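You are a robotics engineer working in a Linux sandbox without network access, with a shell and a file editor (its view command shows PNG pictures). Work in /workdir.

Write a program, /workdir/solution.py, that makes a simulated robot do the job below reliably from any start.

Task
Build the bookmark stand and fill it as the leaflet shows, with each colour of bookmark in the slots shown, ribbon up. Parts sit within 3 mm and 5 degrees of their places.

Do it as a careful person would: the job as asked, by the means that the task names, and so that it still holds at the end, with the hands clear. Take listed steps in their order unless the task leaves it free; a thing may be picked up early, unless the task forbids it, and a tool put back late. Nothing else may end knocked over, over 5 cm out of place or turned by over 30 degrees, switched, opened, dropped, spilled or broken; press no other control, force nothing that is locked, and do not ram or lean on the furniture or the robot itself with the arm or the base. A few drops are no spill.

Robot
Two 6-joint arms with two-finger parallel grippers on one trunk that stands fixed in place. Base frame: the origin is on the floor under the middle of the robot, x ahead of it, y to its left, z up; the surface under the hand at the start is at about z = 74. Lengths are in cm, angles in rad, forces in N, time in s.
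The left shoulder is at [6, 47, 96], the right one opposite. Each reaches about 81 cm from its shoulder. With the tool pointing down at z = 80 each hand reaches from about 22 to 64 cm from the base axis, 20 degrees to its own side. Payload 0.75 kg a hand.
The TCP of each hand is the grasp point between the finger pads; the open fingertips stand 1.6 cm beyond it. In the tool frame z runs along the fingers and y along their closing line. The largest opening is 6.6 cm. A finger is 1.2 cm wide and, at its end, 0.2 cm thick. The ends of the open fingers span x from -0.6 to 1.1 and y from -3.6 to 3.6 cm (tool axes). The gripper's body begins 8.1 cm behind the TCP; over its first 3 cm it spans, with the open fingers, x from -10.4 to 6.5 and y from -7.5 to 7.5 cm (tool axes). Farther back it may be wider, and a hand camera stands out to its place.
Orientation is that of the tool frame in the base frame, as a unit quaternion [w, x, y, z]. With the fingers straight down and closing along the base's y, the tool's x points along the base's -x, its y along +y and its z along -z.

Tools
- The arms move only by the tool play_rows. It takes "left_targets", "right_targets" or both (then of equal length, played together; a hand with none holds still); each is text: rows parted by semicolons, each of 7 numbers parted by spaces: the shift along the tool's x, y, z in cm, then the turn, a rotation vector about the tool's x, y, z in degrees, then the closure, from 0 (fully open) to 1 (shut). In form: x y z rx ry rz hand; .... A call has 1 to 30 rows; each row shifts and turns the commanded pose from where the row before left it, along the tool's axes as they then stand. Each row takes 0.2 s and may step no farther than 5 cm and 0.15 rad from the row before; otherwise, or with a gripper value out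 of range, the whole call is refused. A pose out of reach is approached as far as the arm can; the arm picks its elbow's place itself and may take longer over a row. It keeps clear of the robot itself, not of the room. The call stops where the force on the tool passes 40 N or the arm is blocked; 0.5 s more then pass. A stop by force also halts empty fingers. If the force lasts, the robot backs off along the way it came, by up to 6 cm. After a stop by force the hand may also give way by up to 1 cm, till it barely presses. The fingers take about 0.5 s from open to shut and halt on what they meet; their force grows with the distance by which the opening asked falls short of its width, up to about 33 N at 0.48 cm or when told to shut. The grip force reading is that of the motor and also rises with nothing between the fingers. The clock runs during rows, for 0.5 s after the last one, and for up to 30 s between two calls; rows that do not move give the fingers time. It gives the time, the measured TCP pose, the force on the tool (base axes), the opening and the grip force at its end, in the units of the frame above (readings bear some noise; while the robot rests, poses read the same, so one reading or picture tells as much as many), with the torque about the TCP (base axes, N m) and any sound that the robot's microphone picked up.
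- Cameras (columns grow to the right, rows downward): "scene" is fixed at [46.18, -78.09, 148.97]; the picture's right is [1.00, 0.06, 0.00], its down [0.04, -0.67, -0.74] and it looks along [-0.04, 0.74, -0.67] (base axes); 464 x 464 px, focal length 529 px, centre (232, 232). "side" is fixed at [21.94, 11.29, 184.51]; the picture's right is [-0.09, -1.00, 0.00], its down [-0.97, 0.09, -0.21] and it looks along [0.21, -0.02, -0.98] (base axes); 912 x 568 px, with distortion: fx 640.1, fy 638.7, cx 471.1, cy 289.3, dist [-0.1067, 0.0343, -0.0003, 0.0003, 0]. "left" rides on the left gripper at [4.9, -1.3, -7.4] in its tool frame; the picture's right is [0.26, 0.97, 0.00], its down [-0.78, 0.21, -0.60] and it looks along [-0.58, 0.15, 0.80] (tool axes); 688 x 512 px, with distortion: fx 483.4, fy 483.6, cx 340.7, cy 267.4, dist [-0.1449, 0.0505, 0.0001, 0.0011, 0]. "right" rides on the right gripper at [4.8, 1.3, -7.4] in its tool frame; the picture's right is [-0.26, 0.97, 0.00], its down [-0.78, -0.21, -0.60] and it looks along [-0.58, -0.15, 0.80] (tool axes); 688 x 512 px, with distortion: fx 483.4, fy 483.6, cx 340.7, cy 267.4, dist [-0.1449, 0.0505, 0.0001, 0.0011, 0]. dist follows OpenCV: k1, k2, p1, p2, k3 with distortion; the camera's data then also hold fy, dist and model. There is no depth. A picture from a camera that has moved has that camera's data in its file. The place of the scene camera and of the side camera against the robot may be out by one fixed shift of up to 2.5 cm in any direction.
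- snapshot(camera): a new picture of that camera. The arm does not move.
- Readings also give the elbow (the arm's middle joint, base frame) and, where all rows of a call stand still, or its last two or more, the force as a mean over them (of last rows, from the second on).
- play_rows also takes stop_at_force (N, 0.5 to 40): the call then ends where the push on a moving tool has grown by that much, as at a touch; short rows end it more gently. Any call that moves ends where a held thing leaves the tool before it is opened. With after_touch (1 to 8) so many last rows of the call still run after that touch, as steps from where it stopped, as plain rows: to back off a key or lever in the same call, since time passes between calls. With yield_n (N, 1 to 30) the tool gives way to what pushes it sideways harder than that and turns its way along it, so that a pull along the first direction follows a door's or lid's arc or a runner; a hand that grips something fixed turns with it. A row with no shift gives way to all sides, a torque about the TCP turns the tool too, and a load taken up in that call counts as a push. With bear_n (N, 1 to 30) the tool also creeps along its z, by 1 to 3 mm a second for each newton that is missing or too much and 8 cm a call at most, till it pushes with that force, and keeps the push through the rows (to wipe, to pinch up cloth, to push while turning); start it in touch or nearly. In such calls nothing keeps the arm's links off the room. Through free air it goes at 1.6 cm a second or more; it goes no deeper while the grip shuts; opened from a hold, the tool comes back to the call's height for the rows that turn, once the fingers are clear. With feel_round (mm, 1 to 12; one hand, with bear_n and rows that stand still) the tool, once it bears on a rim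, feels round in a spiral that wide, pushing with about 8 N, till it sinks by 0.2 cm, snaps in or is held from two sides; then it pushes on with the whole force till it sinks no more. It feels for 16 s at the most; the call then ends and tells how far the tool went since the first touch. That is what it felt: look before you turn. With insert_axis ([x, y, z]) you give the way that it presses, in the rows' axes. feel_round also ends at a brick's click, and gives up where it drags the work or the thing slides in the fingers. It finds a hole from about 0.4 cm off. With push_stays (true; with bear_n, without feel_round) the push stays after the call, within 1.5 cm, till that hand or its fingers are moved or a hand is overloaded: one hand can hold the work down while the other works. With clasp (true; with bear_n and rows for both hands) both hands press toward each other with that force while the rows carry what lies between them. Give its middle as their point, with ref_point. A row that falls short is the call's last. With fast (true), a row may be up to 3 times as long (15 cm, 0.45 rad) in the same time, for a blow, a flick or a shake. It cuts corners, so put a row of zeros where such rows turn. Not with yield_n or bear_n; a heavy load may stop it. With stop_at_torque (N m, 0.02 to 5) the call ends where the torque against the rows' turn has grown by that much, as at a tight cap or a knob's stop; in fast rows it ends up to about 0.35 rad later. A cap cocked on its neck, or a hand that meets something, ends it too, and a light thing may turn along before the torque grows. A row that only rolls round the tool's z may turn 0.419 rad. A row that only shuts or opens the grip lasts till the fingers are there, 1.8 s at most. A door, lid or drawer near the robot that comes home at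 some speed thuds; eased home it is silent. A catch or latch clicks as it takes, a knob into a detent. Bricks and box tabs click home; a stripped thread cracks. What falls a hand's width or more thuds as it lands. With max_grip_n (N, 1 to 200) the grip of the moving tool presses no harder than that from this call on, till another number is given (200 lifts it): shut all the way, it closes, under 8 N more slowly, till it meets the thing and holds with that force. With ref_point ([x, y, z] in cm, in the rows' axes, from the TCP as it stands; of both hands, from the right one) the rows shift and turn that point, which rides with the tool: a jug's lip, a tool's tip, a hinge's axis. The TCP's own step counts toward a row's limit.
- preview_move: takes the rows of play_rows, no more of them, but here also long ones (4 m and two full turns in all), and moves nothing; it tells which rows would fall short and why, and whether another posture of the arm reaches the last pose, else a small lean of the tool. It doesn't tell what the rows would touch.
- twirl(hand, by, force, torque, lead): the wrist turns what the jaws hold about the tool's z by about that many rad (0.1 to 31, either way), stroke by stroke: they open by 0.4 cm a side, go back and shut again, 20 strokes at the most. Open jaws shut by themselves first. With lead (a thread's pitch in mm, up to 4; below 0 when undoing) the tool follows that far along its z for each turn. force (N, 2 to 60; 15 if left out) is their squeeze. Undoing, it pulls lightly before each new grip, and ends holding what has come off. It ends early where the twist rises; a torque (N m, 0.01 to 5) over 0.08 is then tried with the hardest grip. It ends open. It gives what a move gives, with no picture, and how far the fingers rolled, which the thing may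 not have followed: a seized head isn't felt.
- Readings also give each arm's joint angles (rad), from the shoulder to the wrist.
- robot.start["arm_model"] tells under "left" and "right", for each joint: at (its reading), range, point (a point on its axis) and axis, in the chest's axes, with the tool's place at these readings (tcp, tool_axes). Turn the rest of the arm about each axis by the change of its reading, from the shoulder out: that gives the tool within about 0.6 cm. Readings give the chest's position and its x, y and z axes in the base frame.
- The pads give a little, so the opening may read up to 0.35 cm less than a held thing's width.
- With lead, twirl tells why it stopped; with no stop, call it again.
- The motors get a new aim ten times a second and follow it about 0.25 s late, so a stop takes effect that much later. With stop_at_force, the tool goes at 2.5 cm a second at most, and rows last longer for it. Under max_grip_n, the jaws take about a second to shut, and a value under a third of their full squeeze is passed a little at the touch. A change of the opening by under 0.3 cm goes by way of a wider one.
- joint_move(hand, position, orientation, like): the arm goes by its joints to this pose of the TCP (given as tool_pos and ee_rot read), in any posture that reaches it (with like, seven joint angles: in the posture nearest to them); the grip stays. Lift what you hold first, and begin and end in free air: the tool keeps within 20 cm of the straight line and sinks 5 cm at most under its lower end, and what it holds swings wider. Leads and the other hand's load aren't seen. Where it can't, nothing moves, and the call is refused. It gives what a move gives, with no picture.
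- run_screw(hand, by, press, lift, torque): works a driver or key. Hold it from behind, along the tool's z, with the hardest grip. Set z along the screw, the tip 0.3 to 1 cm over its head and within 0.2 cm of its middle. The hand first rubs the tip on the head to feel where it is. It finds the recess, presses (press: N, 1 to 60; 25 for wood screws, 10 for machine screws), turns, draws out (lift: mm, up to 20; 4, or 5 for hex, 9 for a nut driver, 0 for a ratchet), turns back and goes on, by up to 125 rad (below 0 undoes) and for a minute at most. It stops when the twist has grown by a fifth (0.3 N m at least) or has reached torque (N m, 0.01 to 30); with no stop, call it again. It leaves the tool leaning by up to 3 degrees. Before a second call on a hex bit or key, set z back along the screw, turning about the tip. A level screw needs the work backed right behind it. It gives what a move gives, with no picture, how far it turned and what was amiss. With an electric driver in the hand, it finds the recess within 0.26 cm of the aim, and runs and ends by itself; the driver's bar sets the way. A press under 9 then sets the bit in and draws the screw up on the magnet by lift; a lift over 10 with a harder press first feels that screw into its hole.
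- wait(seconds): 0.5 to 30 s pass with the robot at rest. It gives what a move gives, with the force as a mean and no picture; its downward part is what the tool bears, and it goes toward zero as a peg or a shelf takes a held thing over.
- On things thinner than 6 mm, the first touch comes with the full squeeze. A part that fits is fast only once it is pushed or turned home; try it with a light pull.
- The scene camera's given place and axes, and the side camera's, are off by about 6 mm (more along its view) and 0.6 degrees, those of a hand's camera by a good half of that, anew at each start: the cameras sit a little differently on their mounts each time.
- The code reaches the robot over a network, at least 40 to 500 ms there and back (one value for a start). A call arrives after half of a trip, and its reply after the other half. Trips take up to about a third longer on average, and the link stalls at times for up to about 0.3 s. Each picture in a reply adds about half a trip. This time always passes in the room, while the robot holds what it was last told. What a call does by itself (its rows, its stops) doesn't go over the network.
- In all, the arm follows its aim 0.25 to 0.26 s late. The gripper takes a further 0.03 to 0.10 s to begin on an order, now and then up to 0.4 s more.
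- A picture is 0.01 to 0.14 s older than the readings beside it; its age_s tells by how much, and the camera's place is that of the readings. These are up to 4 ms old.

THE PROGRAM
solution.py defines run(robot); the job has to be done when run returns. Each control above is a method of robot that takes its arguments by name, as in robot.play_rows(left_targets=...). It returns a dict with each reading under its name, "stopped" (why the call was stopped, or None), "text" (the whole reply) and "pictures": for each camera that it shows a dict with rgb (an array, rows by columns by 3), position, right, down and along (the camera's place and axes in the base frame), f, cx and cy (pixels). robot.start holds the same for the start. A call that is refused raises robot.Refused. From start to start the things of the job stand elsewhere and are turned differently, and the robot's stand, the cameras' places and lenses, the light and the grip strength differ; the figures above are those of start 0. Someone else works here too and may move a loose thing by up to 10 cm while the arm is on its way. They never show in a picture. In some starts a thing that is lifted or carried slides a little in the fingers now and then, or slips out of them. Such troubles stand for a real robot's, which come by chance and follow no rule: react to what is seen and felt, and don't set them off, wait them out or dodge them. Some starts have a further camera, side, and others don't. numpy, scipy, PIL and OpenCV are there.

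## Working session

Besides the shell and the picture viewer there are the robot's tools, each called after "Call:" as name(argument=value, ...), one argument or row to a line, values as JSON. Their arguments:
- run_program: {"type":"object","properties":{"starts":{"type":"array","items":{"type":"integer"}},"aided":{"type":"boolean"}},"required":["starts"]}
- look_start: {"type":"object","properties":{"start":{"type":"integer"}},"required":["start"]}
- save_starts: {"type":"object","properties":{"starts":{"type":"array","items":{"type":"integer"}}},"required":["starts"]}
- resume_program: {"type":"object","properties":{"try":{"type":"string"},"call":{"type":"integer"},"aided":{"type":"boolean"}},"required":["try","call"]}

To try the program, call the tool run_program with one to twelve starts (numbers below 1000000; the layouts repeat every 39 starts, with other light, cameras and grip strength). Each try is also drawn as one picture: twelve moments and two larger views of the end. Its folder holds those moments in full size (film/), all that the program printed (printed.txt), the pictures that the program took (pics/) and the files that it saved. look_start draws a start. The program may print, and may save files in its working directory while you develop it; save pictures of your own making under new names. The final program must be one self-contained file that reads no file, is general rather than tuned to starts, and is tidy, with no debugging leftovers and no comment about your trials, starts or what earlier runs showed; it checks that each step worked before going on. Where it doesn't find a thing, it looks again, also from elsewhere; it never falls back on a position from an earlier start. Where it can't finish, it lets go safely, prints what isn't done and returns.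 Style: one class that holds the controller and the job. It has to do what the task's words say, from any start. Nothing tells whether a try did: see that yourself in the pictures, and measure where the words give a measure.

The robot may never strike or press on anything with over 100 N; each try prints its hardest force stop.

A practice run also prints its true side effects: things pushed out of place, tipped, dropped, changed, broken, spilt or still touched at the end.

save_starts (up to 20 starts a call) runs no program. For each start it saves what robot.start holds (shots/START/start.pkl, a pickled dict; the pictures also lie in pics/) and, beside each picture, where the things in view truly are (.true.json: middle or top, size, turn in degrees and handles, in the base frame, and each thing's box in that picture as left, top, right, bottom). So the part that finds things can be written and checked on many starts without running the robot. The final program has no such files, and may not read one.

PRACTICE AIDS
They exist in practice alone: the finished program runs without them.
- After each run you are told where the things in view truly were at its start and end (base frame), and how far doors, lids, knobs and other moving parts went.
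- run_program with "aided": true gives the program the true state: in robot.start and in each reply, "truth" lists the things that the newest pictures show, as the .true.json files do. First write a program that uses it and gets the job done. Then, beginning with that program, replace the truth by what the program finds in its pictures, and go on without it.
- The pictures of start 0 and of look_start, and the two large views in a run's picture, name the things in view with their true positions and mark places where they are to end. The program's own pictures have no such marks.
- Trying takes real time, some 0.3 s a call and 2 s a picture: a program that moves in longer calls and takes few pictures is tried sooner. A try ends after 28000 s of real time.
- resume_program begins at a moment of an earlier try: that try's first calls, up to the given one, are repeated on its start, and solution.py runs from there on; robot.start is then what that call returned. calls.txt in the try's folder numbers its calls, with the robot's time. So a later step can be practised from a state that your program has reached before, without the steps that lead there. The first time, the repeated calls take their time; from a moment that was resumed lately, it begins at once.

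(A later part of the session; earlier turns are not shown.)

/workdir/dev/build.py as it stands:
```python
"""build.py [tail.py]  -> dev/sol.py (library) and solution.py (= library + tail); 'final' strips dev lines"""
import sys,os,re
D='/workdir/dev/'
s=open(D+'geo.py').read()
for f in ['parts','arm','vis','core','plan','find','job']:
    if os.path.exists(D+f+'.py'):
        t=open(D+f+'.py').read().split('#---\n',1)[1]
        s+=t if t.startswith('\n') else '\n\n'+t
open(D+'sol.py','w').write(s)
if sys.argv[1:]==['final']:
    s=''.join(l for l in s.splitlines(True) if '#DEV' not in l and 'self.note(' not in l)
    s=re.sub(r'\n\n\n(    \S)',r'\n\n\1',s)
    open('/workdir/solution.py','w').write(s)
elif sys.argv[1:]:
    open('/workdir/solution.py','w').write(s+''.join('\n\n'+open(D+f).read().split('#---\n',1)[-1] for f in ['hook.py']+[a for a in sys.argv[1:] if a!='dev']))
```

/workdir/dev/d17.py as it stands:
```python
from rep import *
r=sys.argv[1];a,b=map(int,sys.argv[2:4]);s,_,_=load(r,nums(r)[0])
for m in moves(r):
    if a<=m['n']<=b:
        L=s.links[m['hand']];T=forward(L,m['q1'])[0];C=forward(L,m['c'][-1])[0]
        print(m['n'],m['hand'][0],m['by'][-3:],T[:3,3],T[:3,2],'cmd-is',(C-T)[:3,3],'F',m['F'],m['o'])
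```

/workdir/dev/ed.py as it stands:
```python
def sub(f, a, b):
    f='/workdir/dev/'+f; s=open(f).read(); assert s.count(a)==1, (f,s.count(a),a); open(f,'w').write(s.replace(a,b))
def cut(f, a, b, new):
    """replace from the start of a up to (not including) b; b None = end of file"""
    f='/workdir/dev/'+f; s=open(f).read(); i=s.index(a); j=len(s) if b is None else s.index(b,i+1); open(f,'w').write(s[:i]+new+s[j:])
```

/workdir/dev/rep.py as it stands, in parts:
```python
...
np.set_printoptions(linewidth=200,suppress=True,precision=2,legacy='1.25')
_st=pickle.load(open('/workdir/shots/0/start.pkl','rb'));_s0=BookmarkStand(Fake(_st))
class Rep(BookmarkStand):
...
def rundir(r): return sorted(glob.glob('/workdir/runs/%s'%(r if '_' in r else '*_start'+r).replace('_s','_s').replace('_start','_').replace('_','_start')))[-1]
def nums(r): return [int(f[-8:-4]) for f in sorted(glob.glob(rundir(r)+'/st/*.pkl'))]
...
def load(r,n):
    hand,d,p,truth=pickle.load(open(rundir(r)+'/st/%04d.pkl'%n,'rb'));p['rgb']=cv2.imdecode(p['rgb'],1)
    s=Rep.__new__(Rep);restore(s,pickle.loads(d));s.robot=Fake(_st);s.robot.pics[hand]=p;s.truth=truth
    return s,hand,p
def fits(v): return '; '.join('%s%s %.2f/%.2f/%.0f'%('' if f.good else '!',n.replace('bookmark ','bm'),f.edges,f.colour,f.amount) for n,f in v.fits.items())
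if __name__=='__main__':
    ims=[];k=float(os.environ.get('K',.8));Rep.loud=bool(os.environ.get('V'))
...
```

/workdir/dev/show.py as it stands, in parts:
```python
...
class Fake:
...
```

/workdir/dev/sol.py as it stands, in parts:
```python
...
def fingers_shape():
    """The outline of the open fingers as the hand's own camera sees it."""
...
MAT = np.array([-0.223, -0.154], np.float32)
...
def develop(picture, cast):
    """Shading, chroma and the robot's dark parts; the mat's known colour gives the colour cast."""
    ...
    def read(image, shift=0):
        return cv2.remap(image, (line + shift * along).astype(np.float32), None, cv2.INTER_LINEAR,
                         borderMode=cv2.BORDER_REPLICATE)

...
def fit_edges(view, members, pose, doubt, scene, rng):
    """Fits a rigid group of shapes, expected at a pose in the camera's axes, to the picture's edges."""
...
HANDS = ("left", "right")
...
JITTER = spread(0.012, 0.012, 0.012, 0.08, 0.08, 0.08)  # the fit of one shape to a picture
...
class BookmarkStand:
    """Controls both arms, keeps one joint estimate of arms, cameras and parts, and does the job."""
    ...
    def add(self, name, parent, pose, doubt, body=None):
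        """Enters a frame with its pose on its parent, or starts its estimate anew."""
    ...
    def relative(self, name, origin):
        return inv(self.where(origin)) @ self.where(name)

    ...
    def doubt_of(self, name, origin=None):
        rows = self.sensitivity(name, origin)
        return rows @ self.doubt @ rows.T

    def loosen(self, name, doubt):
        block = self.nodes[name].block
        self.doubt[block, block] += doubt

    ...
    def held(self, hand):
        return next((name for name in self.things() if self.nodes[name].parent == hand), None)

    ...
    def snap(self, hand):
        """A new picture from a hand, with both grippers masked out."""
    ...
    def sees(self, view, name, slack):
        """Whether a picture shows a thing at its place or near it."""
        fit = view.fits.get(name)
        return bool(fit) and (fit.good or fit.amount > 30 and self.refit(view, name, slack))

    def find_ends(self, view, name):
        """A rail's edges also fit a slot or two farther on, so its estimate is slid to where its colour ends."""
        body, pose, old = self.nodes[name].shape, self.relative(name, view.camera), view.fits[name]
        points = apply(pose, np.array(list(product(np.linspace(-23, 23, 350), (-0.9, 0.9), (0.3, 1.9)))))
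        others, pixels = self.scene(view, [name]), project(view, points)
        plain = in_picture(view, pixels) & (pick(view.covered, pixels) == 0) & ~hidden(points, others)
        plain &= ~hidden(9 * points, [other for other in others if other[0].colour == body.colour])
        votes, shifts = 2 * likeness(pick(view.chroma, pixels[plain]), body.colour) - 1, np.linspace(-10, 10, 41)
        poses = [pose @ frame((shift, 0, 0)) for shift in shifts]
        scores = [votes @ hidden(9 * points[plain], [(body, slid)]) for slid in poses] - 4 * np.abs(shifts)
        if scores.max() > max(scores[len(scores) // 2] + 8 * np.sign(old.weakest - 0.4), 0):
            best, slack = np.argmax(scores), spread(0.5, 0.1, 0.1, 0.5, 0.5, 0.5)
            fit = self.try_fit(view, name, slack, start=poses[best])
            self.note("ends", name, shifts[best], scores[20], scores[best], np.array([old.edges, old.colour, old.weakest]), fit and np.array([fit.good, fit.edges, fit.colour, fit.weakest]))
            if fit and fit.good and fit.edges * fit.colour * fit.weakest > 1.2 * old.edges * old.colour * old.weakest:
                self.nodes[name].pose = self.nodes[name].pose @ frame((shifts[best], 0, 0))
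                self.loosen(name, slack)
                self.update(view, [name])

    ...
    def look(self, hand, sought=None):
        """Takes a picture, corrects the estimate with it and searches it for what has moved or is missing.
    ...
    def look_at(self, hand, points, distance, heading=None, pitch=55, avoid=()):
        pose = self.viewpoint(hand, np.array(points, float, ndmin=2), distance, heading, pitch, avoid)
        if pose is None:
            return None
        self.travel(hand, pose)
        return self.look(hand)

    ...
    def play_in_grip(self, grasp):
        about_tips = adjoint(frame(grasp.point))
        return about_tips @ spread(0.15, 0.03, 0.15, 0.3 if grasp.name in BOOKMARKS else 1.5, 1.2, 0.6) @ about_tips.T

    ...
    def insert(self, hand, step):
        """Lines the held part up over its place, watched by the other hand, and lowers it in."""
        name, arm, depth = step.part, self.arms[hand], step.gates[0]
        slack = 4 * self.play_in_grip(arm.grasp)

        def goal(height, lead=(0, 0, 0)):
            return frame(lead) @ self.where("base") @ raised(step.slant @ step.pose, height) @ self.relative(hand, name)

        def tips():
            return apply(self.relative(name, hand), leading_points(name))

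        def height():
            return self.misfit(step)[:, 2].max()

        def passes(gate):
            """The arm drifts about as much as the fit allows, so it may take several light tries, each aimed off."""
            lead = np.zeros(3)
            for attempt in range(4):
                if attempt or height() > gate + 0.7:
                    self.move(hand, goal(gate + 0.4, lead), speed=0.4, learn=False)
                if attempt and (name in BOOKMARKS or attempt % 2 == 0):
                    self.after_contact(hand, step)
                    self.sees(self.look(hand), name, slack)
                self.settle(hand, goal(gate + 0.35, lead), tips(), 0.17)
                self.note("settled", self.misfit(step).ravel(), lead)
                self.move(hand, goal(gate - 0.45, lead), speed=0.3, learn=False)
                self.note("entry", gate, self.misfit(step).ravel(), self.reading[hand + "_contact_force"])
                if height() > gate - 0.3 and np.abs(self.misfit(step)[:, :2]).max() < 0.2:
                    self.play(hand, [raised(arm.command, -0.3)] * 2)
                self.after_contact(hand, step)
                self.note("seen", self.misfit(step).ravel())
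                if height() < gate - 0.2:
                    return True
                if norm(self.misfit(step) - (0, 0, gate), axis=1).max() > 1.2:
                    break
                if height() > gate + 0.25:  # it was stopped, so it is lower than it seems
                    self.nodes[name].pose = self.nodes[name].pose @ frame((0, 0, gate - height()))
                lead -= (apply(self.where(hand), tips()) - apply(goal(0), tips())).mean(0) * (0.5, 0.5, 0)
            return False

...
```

View /workdir/my/m.jpg

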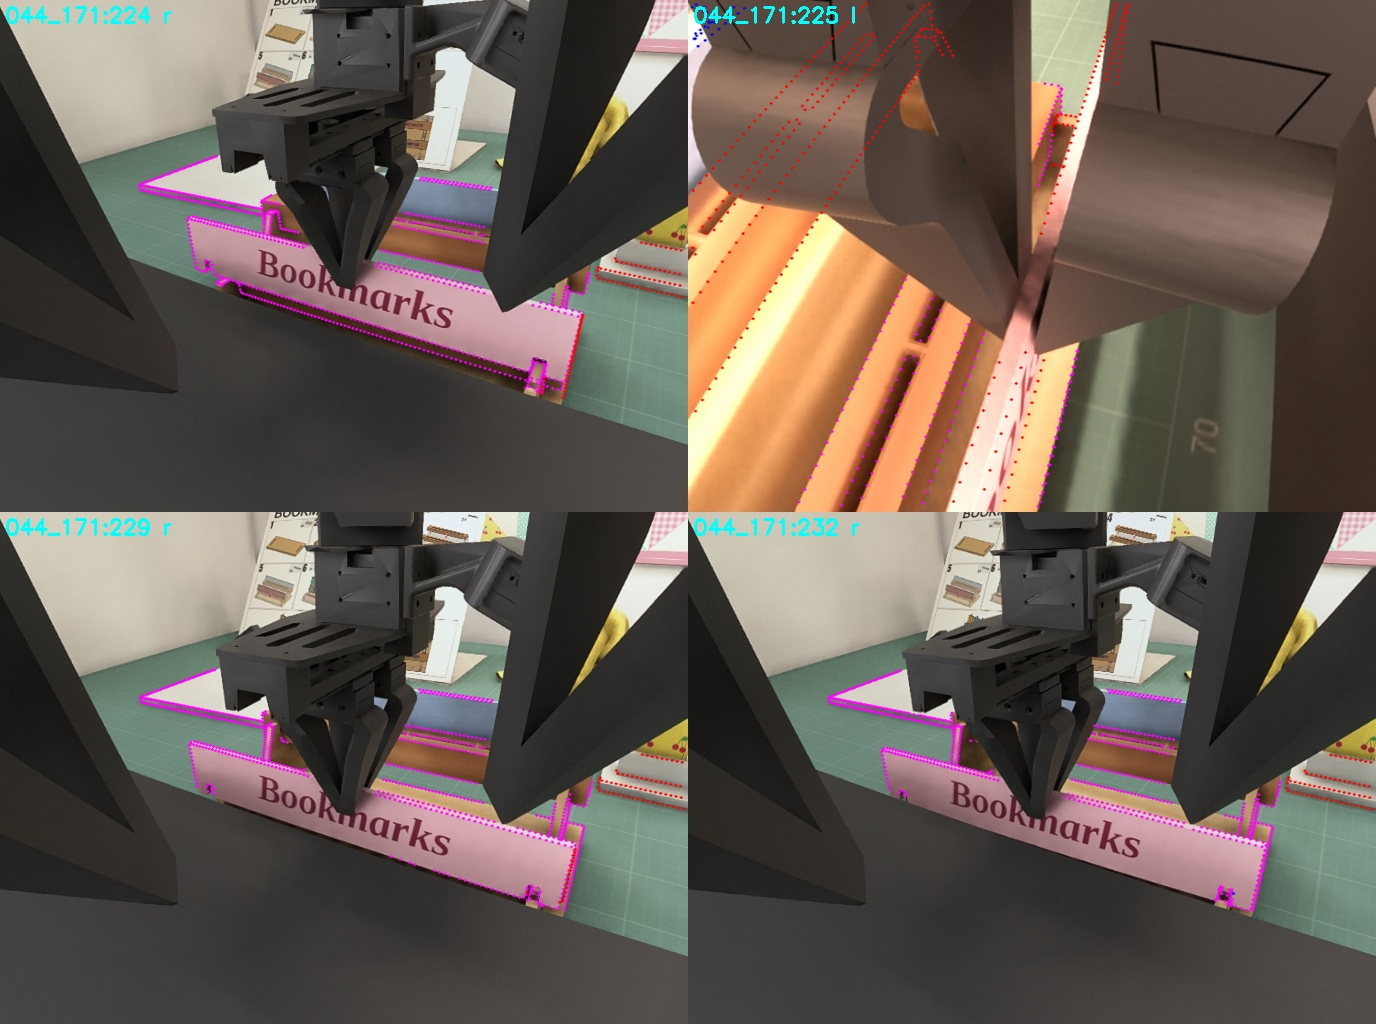

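```bash
cd /workdir/dev; python3 - <<'EOF'
import glob,collections,re,numpy as np
tot=collections.Counter();ok=collections.Counter()
for r in ('029','031','038','039','041','043','044'):
    for d in sorted(glob.glob('/workdir/runs/%s_*'%r)):
        L=open(d+'/log.txt').read().split('\n');held=None;cam=None;flag=False;gate=None
        for l in L:
            if ' grasp ' in l and ' at grasp' not in l: held=re.search(r'grasp ([a-z ]+?(?: \d)?) [\d.]+ \[',l).group(1);flag=False
            if ' PLACED ' in l or ' down ' in l: held=None
            if ' SEE ' in l: cam=l.split(' SEE ')[1][0]
            if held and ' refit %s ['%held in l and cam==('r' if 'book' in held else 'l'): flag=True
            if held and ' entry ' in l: gate=float(l.split(' entry ')[1].split()[0]);f=flag;flag=False
            if held and gate and ' seen ' in l:
                v=np.array(l.split('[')[1].split(']')[0].split(),float);k=(held.split()[0],f);tot[k]+=1;ok[k]+=v[2::3].max()<gate-.2;gate=None
for k in sorted(tot): print(k,tot[k],'%.2f'%(ok[k]/tot[k]))
EOF
./lg 044_171 | sed -n '/STEP yellow bookmark of the back/,/STEP blue/p' | grep -v "in hand\|at grasp\|settled" | cut -c1-130 | head -50
```

```text
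('back', False) 153 0.89
('bookmark', False) 646 0.82
('rail', False) 299 0.90
('side', False) 154 0.86
('side', True) 8 0.25
('sign', False) 164 0.80
('sign', True) 5 0.00
402 STEP yellow bookmark of the back row
402 grasp bookmark 8 .341 [0. 0. 12.2] -25 -88.069 .0
409 width .17 [.07 .01 -.01 .27 .19 -.31]
412 support holder .454 .373
421 hover [.12 -.2 2.14 .12 -.19 2.16] [.05 .06 .07 .3 .29 .63]
425 entry 1.5 [-.33 .05 1.54 -.33 .06 1.48] [7.2, 15.7, .7]
428 seen [-.41 .19 1.55 -.41 .26 1.47]
433 entry 1.5 [.03 .07 1.49 .03 .06 1.46] [8.6, 15.1, .8]
439 seen [.04 .02 1.42 .04 -.06 1.37]
447 entry 1.5 [-.14 -.1 1.73 -.14 -.1 1.66] [4.0, 9.4, -.8]
449 seen [-.01 .09 1.64 -.01 .05 1.55]
454 entry 1.5 [-.18 -.03 1.57 -.18 -.03 1.51] [8.0, 14.7, 1.6]
456 seen [-.13 -.08 1.33 -.13 -.08 1.27]
465 TROUBLE the bookmark 8 and its place cannot be seen
479 hover [.17 -.04 2.1 .17 -.07 2.07] [.09 .07 .1 .34 .42 .54]
481 entry 1.5 [-.12 .08 1.68 -.12 .08 1.64] [6.2, 11.8, 2.2]
483 seen [-.22 .09 1.6 -.22 .06 1.51]
490 entry 1.5 [-.02 .07 1.6 -.02 .05 1.57] [7.7, 14.1, 2.8]
492 seen [.17 .09 1.56 .17 .05 1.48]
499 entry 1.5 [-.07 -.08 1.53 -.07 -.08 1.51] [6.8, 13.6, 2.2]
501 seen [.1 -.2 1.5 .1 -.18 1.48]
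506 entry 1.5 [-.05 -.01 1.23 -.05 -.04 1.22] [9.1, 14.7, 1.9]
508 seen [.01 .03 .89 .01 0. .92]
509 down [-.05 .05 .08 -.05 .03 .09] [6.8, 12.8, 1.4]
510 seen [-.01 .05 .08 -.01 .03 .1]
516 PLACED yellow bookmark of the back row [0. .07 .16 .05 -.06 .06]
516 STEP blue bookmark of the back row
```

```bash
cd /workdir/dev; export OMP_NUM_THREADS=1; grep " SEE " ../runs/044_start171/log.txt | awk -F'|' '$1>455 && $1<466' | sed 's/([^)]*)//g; s/\b0\./\./g' | cut -c1-330; python3 d17.py 044_171 418 434; K=1 python3 rep.py 044_171:428 456 460 465
```

```text
456|854| SEE l base .58/.47/.45/104/.3; rail 2 .50/.12/.61/85/.7; !side 2 .23/.14/.12/91/.0; !back board .75/.32/.07/86/.5; rail 1 .61/.44/.54/71/.7; bm8 .73/.42/.13/72/.5; !bm2 .52/.46/.12/92/.9; !sign .41/.19/.25/32/.2; holder .47/.40/.67/28/.2; !side 1 .52/.39/.13/28/.1; !bm3 .52/.32/.12/77/.3; !bm1 .61/.44/.07/54/.4
459|858| SEE l base .58/.56/.63/92/1.1; !rail 1 .28/.28/.42/143/.9; !side 2 .23/.10/.14/116/.7; !rail 2 .18/.14/.65/111/.3; !back board .52/.26/.19/92/2.2; holder .40/.29/.62/72/1.0; !bm2 .28/.17/.11/114/.8; !side 1 .46/.42/.11/39/.5; !sign .17/.18/.05/32/.1; bm8 .85/.63/.23/84/1.3; !bm3 .40/.20/.09/68/.4; !bm4 .52/.36/.06/41/.4
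462|870| SEE l !holder .27/.26/.02/41/.3; rack .54/.48/.38/131/2.1; bm5 .69/.50/.37/64/1.4; !bm6 .56/.22/.10/51/.3; !bm8 .60/.32/.24/117/3.5; !bm7 .48/.19/.37/38/.5
465|880| SEE l bm8 .77/.61/.12/81/1.0; holder .50/.41/.62/45/1.3
418 r ['insert', 'move', 'follow'] [33.43 10.7  95.33] [ 0.01  0.39 -0.92] cmd-is [0.52 0.14 1.18] F [-7.2, -12.4, -2.0] 0.17
421 r ['<genexpr>', 'passes', 'settle'] [33.7  10.67 94.61] [ 0.02  0.4  -0.92] cmd-is [0.32 0.05 2.69] F [7.8, 14.0, 1.4] 0.17
422 r ['<genexpr>', 'passes', 'settle'] [33.68 10.47 94.89] [ 0.02  0.39 -0.92] cmd-is [-0.18  0.37  2.78] F [-0.3, -1.0, -4.0] 0.17
423 r ['<genexpr>', 'passes', 'settle'] [33.57 10.74 95.12] [ 0.03  0.4  -0.92] cmd-is [-0.14  0.25  2.72] F [5.1, 9.0, 0.2] 0.17
424 r ['passes', 'move', 'follow'] [33.52 10.78 94.71] [ 0.02  0.41 -0.91] cmd-is [ 0.46 -0.    2.63] F [7.2, 15.7, 0.7] 0.17
426 l ['travel', 'glide', 'follow'] [44.35 19.25 98.95] [-0.16 -0.12 -0.98] cmd-is [-0.   -0.39  2.14] F [0.5, -0.4, -5.1] 6.61
428 r ['passes', 'move', 'follow'] [33.52 10.32 95.18] [ 0.02  0.39 -0.92] cmd-is [0.45 0.15 1.16] F [-7.5, -12.4, -3.3] 0.17
431 r ['<genexpr>', 'passes', 'settle'] [33.57 10.38 95.19] [ 0.02  0.39 -0.92] cmd-is [-0.12  0.44  1.16] F [-4.0, -8.6, -1.1] 0.17
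432 r ['passes', 'move', 'follow'] [33.55 10.56 94.79] [ 0.02  0.39 -0.92] cmd-is [-0.22  0.3   2.68] F [8.6, 15.1, 0.8] 0.17
433 r ['insert', '<genexpr>', 'passes'] [33.54 10.51 94.5 ] [ 0.02  0.39 -0.92] cmd-is [-0.21  0.34  2.67] F [8.5, 14.2, 0.8] 0.17
```

View /workdir/my/m.jpg

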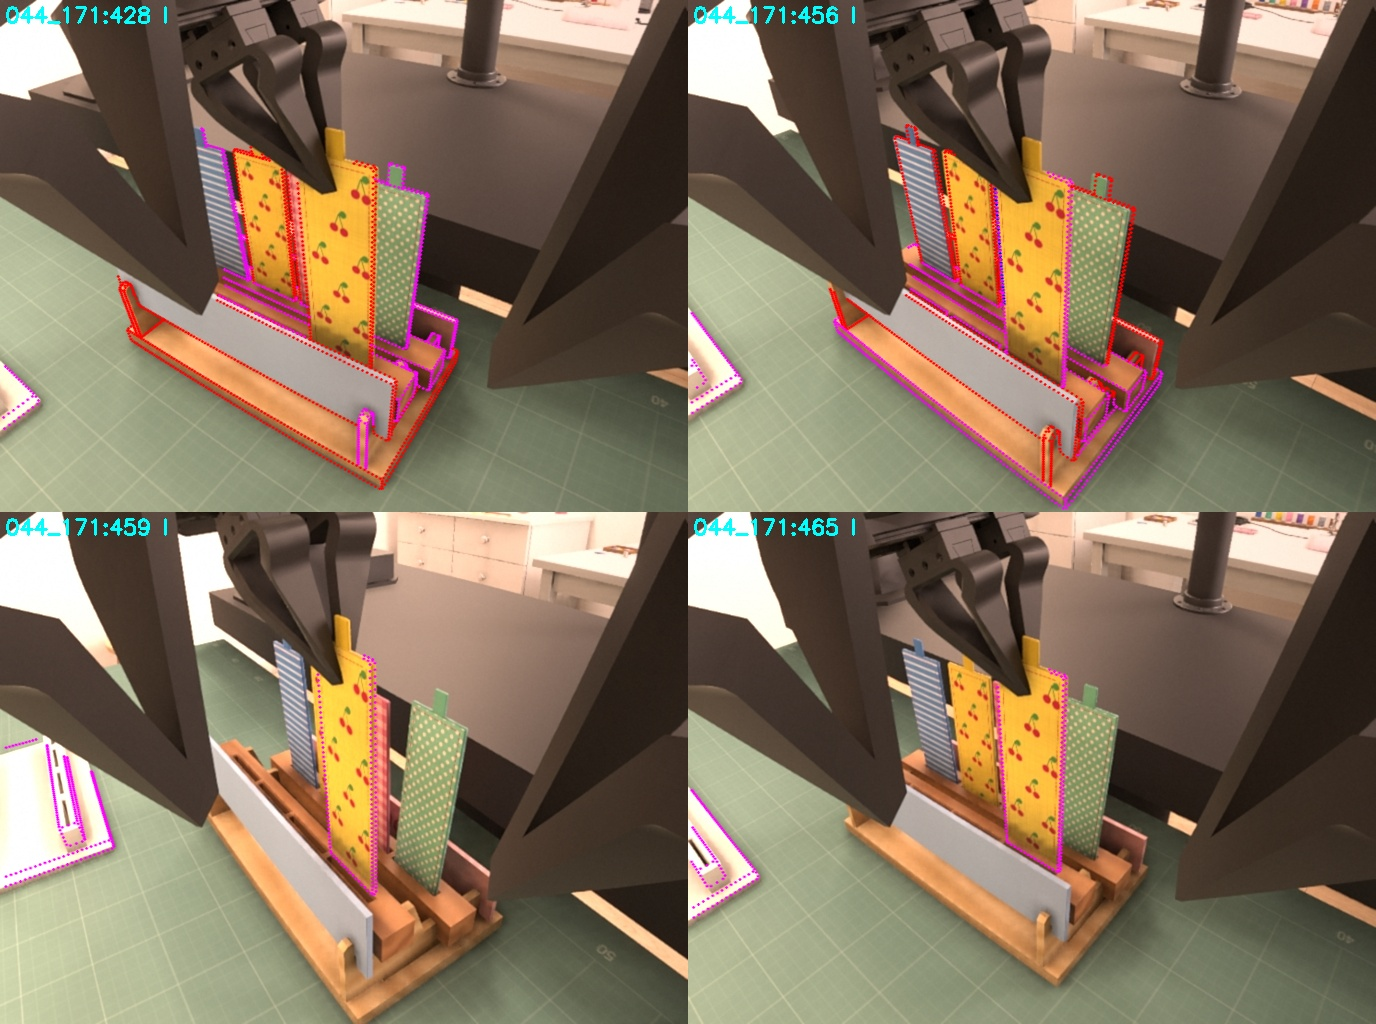

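```bash
cd /workdir/dev; export OMP_NUM_THREADS=1; sed -n '1,85p' vis.py; cat > d33.py <<'EOF'
from rep import *
r=sys.argv[1]
for n in nums(r):
    hand,d,p,truth=pickle.load(open(rundir(r)+'/st/%04d.pkl'%n,'rb'))
    if hand[0]!=sys.argv[2]: continue
    c=pickle.loads(d)['arms'][hand].view.cast;print(n,np.round(c,2),end='; ')
EOF
python3 d33.py 044_171 l
```

```text
from parts import *
#---
# ---------------------------------------------------------------- pictures

# Each material is a stretch in (log red/green, log blue/green), from pale to deep, and a width.
MAT = np.array([-0.223, -0.154], np.float32)
COLOURS = {
    "mat": ((-0.27, -0.15), (-0.19, -0.15), 0.05),
    "white": ((-0.07, -0.13), (0.05, -0.09), 0.06),
    "grey": ((-0.1, -0.13), (0.05, -0.07), 0.12),
    "pine": ((-0.01, -0.25), (0.2, -0.48), 0.075),
    "ply": ((0.08, -0.3), (0.26, -0.6), 0.075),
    "orange": ((0.29, -0.35), (0.55, -0.7), 0.07),
    "rose": ((0.16, -0.06), (0.4, -0.03), 0.07),
    "sky": ((-0.06, 0.02), (-0.14, 0.16), 0.06),
    "green": ((-0.17, -0.19), (-0.52, -0.17), 0.07),
    "pink": ((0.17, -0.05), (0.62, 0.13), 0.08),
    "yellow": ((0.08, -0.7), (0.13, -1.5), 0.11),
    "blue": ((-0.18, 0.07), (-0.44, 0.32), 0.08),
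}
BLOOM = 0.5  # pixels by which blur and exposure may swell or shrink an outline


def likeness(chroma, colour):
    """From 0 to 1, how well chroma values fit a colour, or any of several parted by spaces. Glare fits all by half."""
    best = 0.6 * chroma[..., 2] * (colour != "mat")
    for name in colour.split():
        pale, deep, width = (np.float32(value) for value in COLOURS[name])
        run, offset = deep - pale, chroma[..., :2] - pale
        offset = offset - np.clip(offset @ run / (run @ run), 0, 1)[..., None] * run
        best = np.maximum(best, np.exp(-0.5 * (offset[..., 0] ** 2 + offset[..., 1] ** 2) / width ** 2))
    return best


def camera_pose(picture):
    axes = np.array([picture["right"], picture["down"], picture["along"]]).T
    return frame(picture["position"], Rotation.from_matrix(axes).as_matrix())


def develop(picture, cast):
    """Shading, chroma and the robot's dark parts; the mat's known colour gives the colour cast."""
    rgb = picture["rgb"].astype(np.float32)
    soft = cv2.GaussianBlur(rgb, (0, 0), 1.2)
    logs = np.log(soft + 2)
    chroma = logs[..., ::2] - logs[..., 1:2]
    lit = (soft[::4, ::4, 1] > 75) & (soft[::4, ::4, 1] < 245)
    some, greens = chroma[::4, ::4][lit], soft[::4, ::4, 1][lit]
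    middle, light = (MAT, 140.0) if cast is None else (MAT + cast.tint, cast.light)
    for radius in (0.13, 0.09, 0.05) if cast is None else (0.06, 0.04):
        near = norm(some - middle, axis=1) < radius
        if near.sum() > 1500:
            middle, light = np.median(some[near], 0), np.median(greens[near])
    chroma = chroma - (middle - MAT)
    dark = (soft[..., 1] < 0.58 * light) & (norm(chroma - np.float32([-0.02, -0.1]), axis=2) < 0.15)
    dark = cv2.morphologyEx(dark.astype(np.uint8), cv2.MORPH_CLOSE, np.ones((5, 5)))
    _, labels, stats, _ = cv2.connectedComponentsWithStats(cv2.morphologyEx(dark, cv2.MORPH_OPEN, np.ones((9, 9))))
    covered = ((stats[:, 4] > 5000)[labels] & (labels > 0)).astype(np.uint8)
    glare = np.clip((soft.min(2) - 200) / 30, 0, 1)
    return Record(shade=cv2.GaussianBlur(16 * np.sqrt(rgb), (0, 0), 0.8), chroma=np.dstack([chroma, glare]),
                  covered=covered, cast=Record(tint=middle - MAT, light=light),
                  focal=np.array([picture["f"], picture.get("fy", picture["f"])]),
                  centre=np.array([picture["cx"], picture["cy"]]), size=np.array(rgb.shape[1::-1]),
                  distortion=picture.get("dist", np.zeros(5)))


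def project(view, points):
    """Pixels of points given in the camera's axes; those well out of its view go far off the picture."""
    depth = np.maximum(points[..., 2], 1e-3)
    x, y = np.clip(points[..., 0] / depth, -2, 2), np.clip(points[..., 1] / depth, -2, 2)
    k1, k2, p1, p2 = view.distortion[:4]
    r2 = x * x + y * y
    gain = 1 + k1 * r2 + k2 * r2 * r2 + 2 * p1 * y + 2 * p2 * x
    return np.stack([x * gain + p2 * r2, y * gain + p1 * r2], -1) * view.focal + view.centre


def in_picture(view, pixels, border=3):
    return ((pixels > border) & (pixels < view.size - 1 - border)).all(-1)


def pick(image, pixels):
    index = np.clip(np.rint(pixels).astype(int), 0, np.array(image.shape[1::-1]) - 1)
    return image[index[..., 1], index[..., 0]]


def hidden(points, scene):Traceback (most recent call last):
  File "/workdir/dev/d33.py", line 6, in <module>
    c=pickle.loads(d)['arms'][hand].view.cast;print(n,np.round(c,2),end='; ')
                                                      ~~~~~~~~^^^^^
    return _wrapfunc(a, 'round', decimals=decimals, out=out)
    return _wrapit(obj, method, *args, **kwds)
    result = getattr(arr, method)(*args, **kwds)
TypeError: unsupported operand type(s) for *: 'types.SimpleNamespace' and 'float'
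```

```bash
cd /workdir/dev; export OMP_NUM_THREADS=1; cat > d33.py <<'EOF'
from rep import *
def casts(r):
    out={'left':[],'right':[]}
    for n in nums(r):
        hand,d,p,truth=pickle.load(open(rundir(r)+'/st/%04d.pkl'%n,'rb'))
        c=pickle.loads(d)['arms'][hand].view.cast;out[hand].append([n,*c.tint,c.light])
    return {h:np.array(v) for h,v in out.items()}
if __name__=='__main__':
  if len(sys.argv)==3 and sys.argv[2] in HANDS: print('; '.join('%d %.2f %.2f %d'%tuple(c) for c in casts(sys.argv[1])[sys.argv[2]]).replace('0.','.'))
  else:
    for k in sys.argv[1:]:
      for d in sorted(glob.glob('/workdir/runs/%s_*'%k)):
        r=os.path.basename(d).replace('_start','_')
        for h,c in casts(r).items():
            m=np.median(c[:,1:3],0);e=norm(c[:,1:3]-m,axis=1)
            if e.max()>.06: print(r,h,'median',m,'max dev %.2f'%e.max(),c[e.argmax(),1:3]-m,'n>.06',(e>.06).sum(),c[e>.06,0].astype(int)[:12])
EOF
python3 d33.py 044_171 left; python3 d33.py 038 039 041 044
```

```text
1 .00 .00 140; 5 .00 .00 140; 10 .00 .00 140; 12 .00 .00 140; 18 .00 .00 140; 20 .00 .00 140; 24 .00 .00 140; 26 .00 .00 140; 28 .00 .00 140; 30 .00 .00 140; 34 .00 .00 140; 36 .00 .00 140; 47 .00 .00 140; 49 .00 .00 140; 53 .00 .00 140; 55 .00 .00 140; 57 .00 .00 140; 59 .00 .00 140; 63 .00 .00 140; 74 .00 .00 140; 77 .00 .00 140; 93 .00 .00 140; 102 .00 .00 140; 105 .00 .00 140; 117 .00 .00 140; 119 .00 .00 140; 121 .00 .00 140; 130 .00 .00 140; 133 .00 .00 140; 151 .00 .00 140; 153 .00 .00 140; 163 .00 .00 140; 166 .00 .00 140; 182 .00 .00 140; 185 .00 .00 140; 195 .00 .00 140; 198 .00 .00 140; 211 .00 .00 140; 213 .00 .00 140; 222 .00 .00 140; 225 .00 .00 140; 235 .00 .00 140; 246 .00 .00 140; 249 .00 .00 140; 260 .00 .00 140; 272 .00 .00 140; 275 .00 .00 140; 307 .00 .00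 140; 310 .00 .00 140; 315 .00 .00 140; 317 .00 .00 140; 321 .00 .00 140; 334 .00 .00 140; 337 .00 .00 140; 342 .00 .00 140; 344 .00 .00 140; 348 .00 .00 140; 360 .00 .00 140; 363 .00 .00 140; 368 .00 .00 140; 370 .00 .00 140; 374 .00 .00 140; 386 .00 .00 140; 389 .00 .00 140; 391 .00 .00 140; 396 .00 .00 140; 398 .00 .00 140; 402 .00 .00 140; 417 .00 .00 140; 420 .00 .00 140; 426 .00 .00 140; 428 .00 .00 140; 430 .00 .00 140; 435 .00 .00 140; 437 .00 .00 140; 439 .00 .00 140; 441 .00 .00 140; 443 .00 .00 140; 449 .00 .00 140; 451 .00 .00 140; 456 .00 .00 140; 459 .00 .00 140; 462 .00 .00 140; 465 .00 .00 140; 469 .00 .00 140; 471 .00 .00 140; 475 .00 .00 140; 478 .00 .00 140; 483 .00 .00 140; 485 .00 .00 140; 492 .00 .00 140; 494 .00 .00 140; 501 .00 .00 140; 503 .00 .00 140; 508 .00 .00 140; 510 .00 .00 140; 514 .00 .00 140; 516 .00 .00 140; 527 .00 .00 140; 530 .00 .00 140; 532 .00 .00 140; 537 .00 .00 140; 539 .00 .00 140; 543 .00 .00 140; 545 .00 .00 140; 547 .00 .00 140; 549 .00 .00 140; 551 .00 .00 140; 555 .00 .00 140; 570 .00 .00 140; 573 .00 .00 140; 577 .00 .00 140; 579 .00 .00 140; 583 .00 .00 140; 597 .00 .00 140; 600 .00 .00 140; 602 .00 .00 140; 605 .00 .00 140; 607 .00 .00 140; 613 .00 .00 140; 615 .00 .00 140; 619 .00 .00 140; 621 .00 .00 140; 623 .00 .00 140; 626 .00 .00 140; 647 .00 .00 140; 672 .00 .00 140; 682 .00 .00 140; 690 .00 .00 140; 713 .00 .00 140; 722 .00 .00 140; 730 .00 .00 140; 751 .00 .00 140; 759 .00 .00 140; 782 .00 .00 140; 791 .00 .00 140; 800 .00 .00 140; 809 .00 .00 140; 817 .00 .00 140; 827 .00 .00 140; 835 .00 .00 140
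038_112 right median [ 0.02 -0.01] max dev 0.06 [ 0.04 -0.05] n>.06 4 [258 263 266 277]
041_144 right median [-0.02  0.03] max dev 0.06 [-0.04  0.04] n>.06 1 [8]
041_158 right median [-0.01  0.05] max dev 0.06 [ 0.04 -0.05] n>.06 5 [248 254 257 270 310]
```

```bash
cd /workdir/dev; export OMP_NUM_THREADS=1; cat > d34.py <<'EOF'
from rep import *
from PIL import Image
from scipy.ndimage import gaussian_filter
def chroma_of(f):
    soft=cv2.GaussianBlur(np.array(Image.open(f).convert('RGB')).astype(np.float32),(0,0),1.2)[::4,::4];logs=np.log(soft+2);c=logs[...,::2]-logs[...,1:2]
    return c[(soft[...,1]>75)&(soft[...,1]<245)]-MAT
def mode(c):
    H,a,b=np.histogram2d(*c.T,bins=60,range=[[-.3,.3]]*2);H=gaussian_filter(H,1.5);i,j=np.unravel_index(H.argmax(),H.shape);return np.array([a[i],b[j]])+.005
out={}
for d in sorted(glob.glob('/workdir/runs/0[2-9]*_start*')):
    st=int(d.split('start')[-1].split('_')[0])
    for h in HANDS:
        fs=sorted(glob.glob(d+'/pics/*_%s.png'%h))
        if (st,h) in out or len(fs)<20 or '000_' not in fs[0]: continue
        m=mode(np.vstack([chroma_of(f) for f in fs[1:12]]));out[st,h]=(m,fs)
pickle.dump(out,open('casts.pkl','wb'))
M=np.array([v[0] for v in out.values()]);print(len(M),M.mean(0),M.std(0),np.corrcoef(M.T)[0,1],M.min(0),M.max(0))
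for k,(m,fs) in out.items():
    c=chroma_of(fs[0]);n=(norm(c-m,axis=1)<.05).sum()
    if norm(m)>.12 or n<3000: print(k,m,'first pic',n,mode(c))
EOF
python3 d34.py
```

```text
261 [0.02 0.02] [0.05 0.04] -0.34275237886433974 [-0.14 -0.08] [0.28 0.12]
(46, 'right') [0.01 0.03] first pic 2741 [0.26 0.07]
(50, 'right') [ 0.04 -0.03] first pic 2057 [0.29 0.01]
(30, 'right') [0.04 0.05] first pic 2537 [0.29 0.09]
(31, 'right') [0.27 0.12] first pic 3358 [0.02 0.07]
(87, 'right') [-0.01  0.05] first pic 2711 [0.29 0.05]
(89, 'left') [0.02 0.02] first pic 2116 [0.28 0.07]
(12, 'right') [0.26 0.08] first pic 5133 [0.26 0.1 ]
(9, 'right') [0.03 0.04] first pic 2514 [0.27 0.09]
(92, 'right') [ 0.09 -0.08] first pic 6243 [ 0.06 -0.03]
(94, 'right') [0.01 0.01] first pic 1978 [0.29 0.03]
(95, 'right') [-0.01  0.08] first pic 2942 [0.28 0.06]
(91, 'right') [0.04 0.05] first pic 2615 [0.29 0.11]
(103, 'left') [-0.14  0.12] first pic 5711 [-0.13  0.11]
(112, 'right') [0.28 0.05] first pic 2342 [ 0.03 -0.01]
(117, 'right') [0.27 0.11] first pic 1692 [-0.01  0.05]
(121, 'right') [-0.13  0.06] first pic 8107 [-0.11  0.07]
(126, 'right') [0.01 0.04] first pic 2706 [0.27 0.08]
(128, 'right') [ 0.08 -0.04] first pic 1917 [ 0.06 -0.01]
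(130, 'right') [ 0.07 -0.02] first pic 2430 [ 0.06 -0.02]
(136, 'right') [ 0.06 -0.02] first pic 1946 [0.29 0.04]
(139, 'right') [-0.06  0.04] first pic 1680 [0.18 0.1 ]
(144, 'right') [-0.02  0.03] first pic 161 [-0.06  0.08]
(147, 'right') [ 0.05 -0.03] first pic 2467 [ 0.29 -0.01]
(165, 'right') [0.04 0.03] first pic 2606 [0.28 0.07]
(169, 'right') [-0.03  0.04] first pic 2792 [0.23 0.11]
(171, 'left') [ 0.18 -0.06] first pic 8466 [ 0.18 -0.07]
```

```bash
cd /workdir/dev; export OMP_NUM_THREADS=1; cat > d35.py <<'EOF'
from rep import *
from PIL import Image
out=pickle.load(open('casts.pkl','rb'));R={}
for k,(m,fs) in out.items():
    if m[0]>.22: continue
    soft=cv2.GaussianBlur(np.array(Image.open(fs[0]).convert('RGB')).astype(np.float32),(0,0),1.2)[::4,::4];logs=np.log(soft+2);c=logs[...,::2]-logs[...,1:2];g=soft[...,1]
    for name,sel in (('<75',g<75),('p15',g<np.percentile(g,15)),('p5-20',(g>np.percentile(g,5))&(g<np.percentile(g,20))),('p25',g<np.percentile(g,25))):
        R.setdefault(name,[]).append([*(np.median(c[sel],0)-m),*m,sel.mean(),k[0]])
for n,v in R.items():
    v=np.array(v);e=norm(v[:,:2]-v[:,:2].mean(0),axis=1);print(n,np.round(v[:,:2].mean(0),3).tolist(),v[:,:2].std(0),np.percentile(e,[50,90,99,100]),'slope',np.polyfit(v[:,2],v[:,0],1)[0].round(2),np.polyfit(v[:,3],v[:,1],1)[0].round(2),'share min %.2f'%v[:,4].min(),v[e.argmax()])
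EOF
python3 d35.py
```

```text
<75 [0.037, -0.121] [0.02 0.02] [0.02 0.03 0.06 0.07] slope 0.05 0.11 share min 0.13 [ 0.08 -0.18 -0.01  0.05  0.22 87.  ]
p15 [0.037, -0.113] [0.02 0.02] [0.02 0.04 0.06 0.06] slope 0.06 0.11 share min 0.15 [  0.07  -0.16   0.03   0.03   0.15 116.  ]
p5-20 [0.038, -0.125] [0.02 0.02] [0.02 0.03 0.06 0.08] slope 0.03 0.09 share min 0.15 [ 0.1  -0.18 -0.01  0.05  0.15 87.  ]
p25 [0.037, -0.123] [0.01 0.02] [0.02 0.03 0.06 0.08] slope 0.05 0.1 share min 0.25 [ 0.09 -0.18 -0.01  0.05  0.25 87.  ]
```

```bash
cd /workdir/dev; export OMP_NUM_THREADS=1; python3 - <<'EOF'
from ed import *
sub('vis.py','''    """Shading, chroma and the robot's dark parts; the mat's known colour gives the colour cast."""
''','''    """Shading, chroma and the robot's dark parts.

    The mat's known colour gives the colour cast. A camera's first guess at it comes from the dark fingers.
    """
''')
sub('vis.py','''    middle, light = (MAT, 140.0) if cast is None else (MAT + cast.tint, cast.light)
    for radius in (0.13, 0.09, 0.05) if cast is None else (0.06, 0.04):
''','''    if cast:
        middle, light, radii = MAT + cast.tint, cast.light, (0.06, 0.04)
    else:
        darkest = chroma[soft[..., 1] <= np.percentile(soft[..., 1], 25)]
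        middle, light, radii = MAT + np.median(darkest, 0) - FINGER, 140.0, (0.11, 0.08, 0.05)
    for radius in radii:
''')
sub('vis.py','MAT = np.array([-0.223, -0.154], np.float32)\n','MAT, FINGER = np.float32([(-0.223, -0.154), (0.037, -0.123)])\n')
s=open('job.py').read();print(s.count('self.sees(self.look(hand), name, slack)'))
s=s.replace('self.sees(self.look(hand), name, slack)','self.look(hand)')
open('job.py','w').write(s)
sub('job.py','''        slack = 4 * self.play_in_grip(arm.grasp)

''','\n')
sub('job.py','''            self.loosen(name, slack)
            self.watch''','''            self.loosen(name, 4 * self.play_in_grip(arm.grasp))
            self.watch''')
EOF
python3 build.py; grep -n "FINGER\b" sol.py; grep -n slack job.py
cat > d36.py <<'EOF'
from d20 import *
out=pickle.load(open('casts.pkl','rb'));E=[]
for k,(m,fs) in out.items():
    c=None;T=[]
    for f in fs[:6]:
        p=json.load(open(f[:-3]+'json'));p['rgb']=np.array(Image.open(f).convert('RGB'));c=develop(p,c).cast;T.append(c.tint)
    if m[0]<.22: E.append([norm(T[0]-m),norm(T[-1]-m)])
    if norm(T[-1]-m)>.05 or norm(T[0]-m)>.06 or c.light==140 or k[0] in(171,103): print(k,m,T[0],T[-1],c.light,T[0].dtype)
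print(np.percentile(E,[50,90,100],axis=0).T)
EOF
python3 d36.py
```

```text
3
407:MAT, FINGER = np.float32([(-0.223, -0.154), (0.037, -0.123)])
456:        middle, light, radii = MAT + np.median(darkest, 0) - FINGER, 140.0, (0.11, 0.08, 0.05)
152:        view, slack = self.snap(hand), spread(0.15, 0.15, 0.3, 2, 2, 0.5)
154:        fits = [self.try_fit(view, support, slack, together=True, start=pose) for pose in (None, hanging)]
(31, 'right') [0.27 0.12] [0.01 0.07] [0.02 0.06] 179.25528 float32
(12, 'right') [0.26 0.08] [-0.02  0.04] [0.01 0.02] 181.07428 float32
(103, 'left') [-0.14  0.12] [-0.13  0.11] [-0.14  0.11] 155.19965 float32
(103, 'right') [-0.01  0.06] [-0.02  0.06] [-0.01  0.05] 167.96399 float32
(112, 'right') [0.28 0.05] [ 0.02 -0.02] [ 0.02 -0.01] 148.78961 float32
(117, 'right') [0.27 0.11] [-0.    0.05] [0.03 0.02] 188.21997 float32
(144, 'right') [-0.02  0.03] [-0.06  0.07] [-0.02  0.02] 137.22244 float32
(171, 'left') [ 0.18 -0.06] [ 0.18 -0.07] [ 0.19 -0.05] 150.79074 float32
(171, 'right') [0.01 0.05] [-0.    0.05] [0.01 0.04] 151.27274 float32
[[0.01 0.02 0.06]
 [0.01 0.01 0.04]]
```

Call:
save_starts(
  starts=[1000,1001,1002,1003,1004,1005,1006,1007,1008,1009,1010,1011,1012,1013,1014,1015,1016,1017,1018,1019],
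)

```text
shots/1000: start.pkl, pics/000_scene.true.json, pics/000_right.true.json, pics/000_left.true.json, pics/000_side.true.json
shots/1001: start.pkl, pics/000_scene.true.json, pics/000_right.true.json, pics/000_left.true.json, pics/000_side.true.json
shots/1002: start.pkl, pics/000_scene.true.json, pics/000_right.true.json, pics/000_left.true.json, pics/000_side.true.json
shots/1003: start.pkl, pics/000_scene.true.json, pics/000_right.true.json, pics/000_left.true.json, pics/000_side.true.json
shots/1004: start.pkl, pics/000_scene.true.json, pics/000_right.true.json, pics/000_left.true.json, pics/000_side.true.json
shots/1005: start.pkl, pics/000_scene.true.json, pics/000_right.true.json, pics/000_left.true.json, pics/000_side.true.json
shots/1006: start.pkl, pics/000_scene.true.json, pics/000_right.true.json, pics/000_left.true.json, pics/000_side.true.json
shots/1007: start.pkl, pics/000_scene.true.json, pics/000_right.true.json, pics/000_left.true.json, pics/000_side.true.json
shots/1008: start.pkl, pics/000_scene.true.json, pics/000_right.true.json, pics/000_left.true.json, pics/000_side.true.json
shots/1009: start.pkl, pics/000_scene.true.json, pics/000_right.true.json, pics/000_left.true.json, pics/000_side.true.json
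shots/1010: start.pkl, pics/000_scene.true.json, pics/000_right.true.json, pics/000_left.true.json, pics/000_side.true.json
shots/1011: start.pkl, pics/000_scene.true.json, pics/000_right.true.json, pics/000_left.true.json, pics/000_side.true.json
shots/1012: start.pkl, pics/000_scene.true.json, pics/000_right.true.json, pics/000_left.true.json, pics/000_side.true.json
shots/1013: start.pkl, pics/000_scene.true.json, pics/000_right.true.json, pics/000_left.true.json, pics/000_side.true.json
shots/1014: start.pkl, pics/000_scene.true.json, pics/000_right.true.json, pics/000_left.true.json, pics/000_side.true.json
shots/1015: start.pkl, pics/000_scene.true.json, pics/000_right.true.json, pics/000_left.true.json, pics/000_side.true.json
shots/1016: start.pkl, pics/000_scene.true.json, pics/000_right.true.json, pics/000_left.true.json, pics/000_side.true.json
shots/1017: start.pkl, pics/000_scene.true.json, pics/000_right.true.json, pics/000_left.true.json, pics/000_side.true.json
shots/1018: start.pkl, pics/000_scene.true.json, pics/000_right.true.json, pics/000_left.true.json, pics/000_side.true.json
shots/1019: start.pkl, pics/000_scene.true.json, pics/000_right.true.json, pics/000_left.true.json, pics/000_side.true.json
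```

```bash
df -h /workdir | tail -1
```

```text
/dev/vda        252G   31G   51G  38% /
```

```bash
cd /workdir/dev; export OMP_NUM_THREADS=1; cat > d37.py <<'EOF'
from rep import *
Rep.loud=False;seen=set();R=[]
def cal(s,h,tag,rgb):
    v=s.snap(h);bare=Record(**{**vars(v),'covered':0*v.covered})
    fs=[fit_edges(bare,[(fingers_shape(),np.eye(4))],s.relative(h,v.camera),s.doubt_of(h,v.camera)+JITTER,[],s.rng) for _ in range(4)]
    e=max(f.edges if f else 0 for f in fs);g=rgb[...,1].astype(float);noise=np.median(np.abs(cv2.Laplacian(g,-1)))
    R.append([e,v.cast.light,*v.cast.tint,noise])
    if e<.85 or not 110<v.cast.light<215: print(tag,h,np.array(R[-1]))
for d in sorted(glob.glob('/workdir/shots/*')):
    st=pickle.load(open(d+'/start.pkl','rb'));s=BookmarkStand(Fake(st));seen.add(int(os.path.basename(d)))
    for h in HANDS: cal(s,h,d,st['pictures'][h]['rgb'])
for d in sorted(glob.glob('/workdir/runs/0[34]*_start*')):
    r=os.path.basename(d).replace('_start','_');k=int(r.split('_')[1])
    if k in seen or not os.path.exists(d+'/st/0002.pkl'): continue
    seen.add(k)
    for n in (1,2):
        s,h,p=load(r,n);s.arms[h].view=develop(p,None);cal(s,h,r,p['rgb'])
print(len(R));print(np.percentile(R,[0,1,5,50,95,99,100],axis=0).T)
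EOF
python3 d37.py
```

```text
/workdir/shots/1007 right [  1.   225.23   0.02   0.05   5.  ]
/workdir/shots/33 right [  0.99 227.87  -0.03   0.09   3.  ]
/workdir/shots/34 left [  0.97 108.51  -0.07   0.06   3.  ]
030_85 left [  0.84 165.42   0.01   0.03   6.  ]
030_85 right [  1.   215.3    0.03   0.04   3.  ]
038_109 right [  1.   215.12   0.01   0.04   2.  ]
252
[[  0.84   0.93   0.96   0.99   1.     1.     1.  ]
 [108.51 113.7  127.72 154.82 193.84 215.21 227.87]
 [ -0.16  -0.1   -0.04   0.02   0.06   0.1    0.18]
 [ -0.08  -0.05  -0.03   0.03   0.08   0.1    0.11]
 [  2.     2.     2.     3.     6.     6.     6.  ]]
```

```bash
cd /workdir/dev; export OMP_NUM_THREADS=1; for d in ../runs/02[4-9]_* ../runs/03[01689]_* ../runs/037_* ../runs/04*; do grep -H "slipped" $d/printed.txt 2>/dev/null; done | sed 's/..\/runs\///; s/\/printed.txt:Trouble://' | uniq -c; python3 - <<'EOF'
import pickle,glob,sys
sys.path.insert(0,'.')
from sol import *
for d in sorted(glob.glob('/workdir/shots/10??')):
    st=pickle.load(open(d+'/start.pkl','rb'))
    for h in HANDS:
        c=develop(st['pictures'][h],None).cast
        if norm(c.tint)>.09 or not 125<c.light<205: print(d[-4:],h,c.tint.round(2),int(c.light))
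EOF
python3 build.py dev
```

```text
      2 024_start19 the rail 1 slipped out of the fingers.
      1 024_start20 the rail 1 slipped out of the fingers.
      1 030_start81 the rail 2 slipped out of the fingers.
      1 031_start25 the rail 2 slipped out of the fingers.
      1 031_start32 the side 2 slipped out of the fingers.
      1 031_start32 the rail 2 slipped out of the fingers.
      1 031_start88 the rail 2 slipped out of the fingers.
      1 038_start109 the rail 2 slipped out of the fingers.
      1 039_start117 the rail 2 slipped out of the fingers.
      1 039_start121 the rail 2 slipped out of the fingers.
      1 042_start154 the back board slipped out of the fingers.
1002 right [ 0.08 -0.04] 136
1007 right [0.02 0.05] 224
1008 left [-0.16  0.05] 138
1009 left [0.01 0.01] 110
1017 left [0.02 0.05] 121
1019 right [-0.04  0.1 ] 204
```

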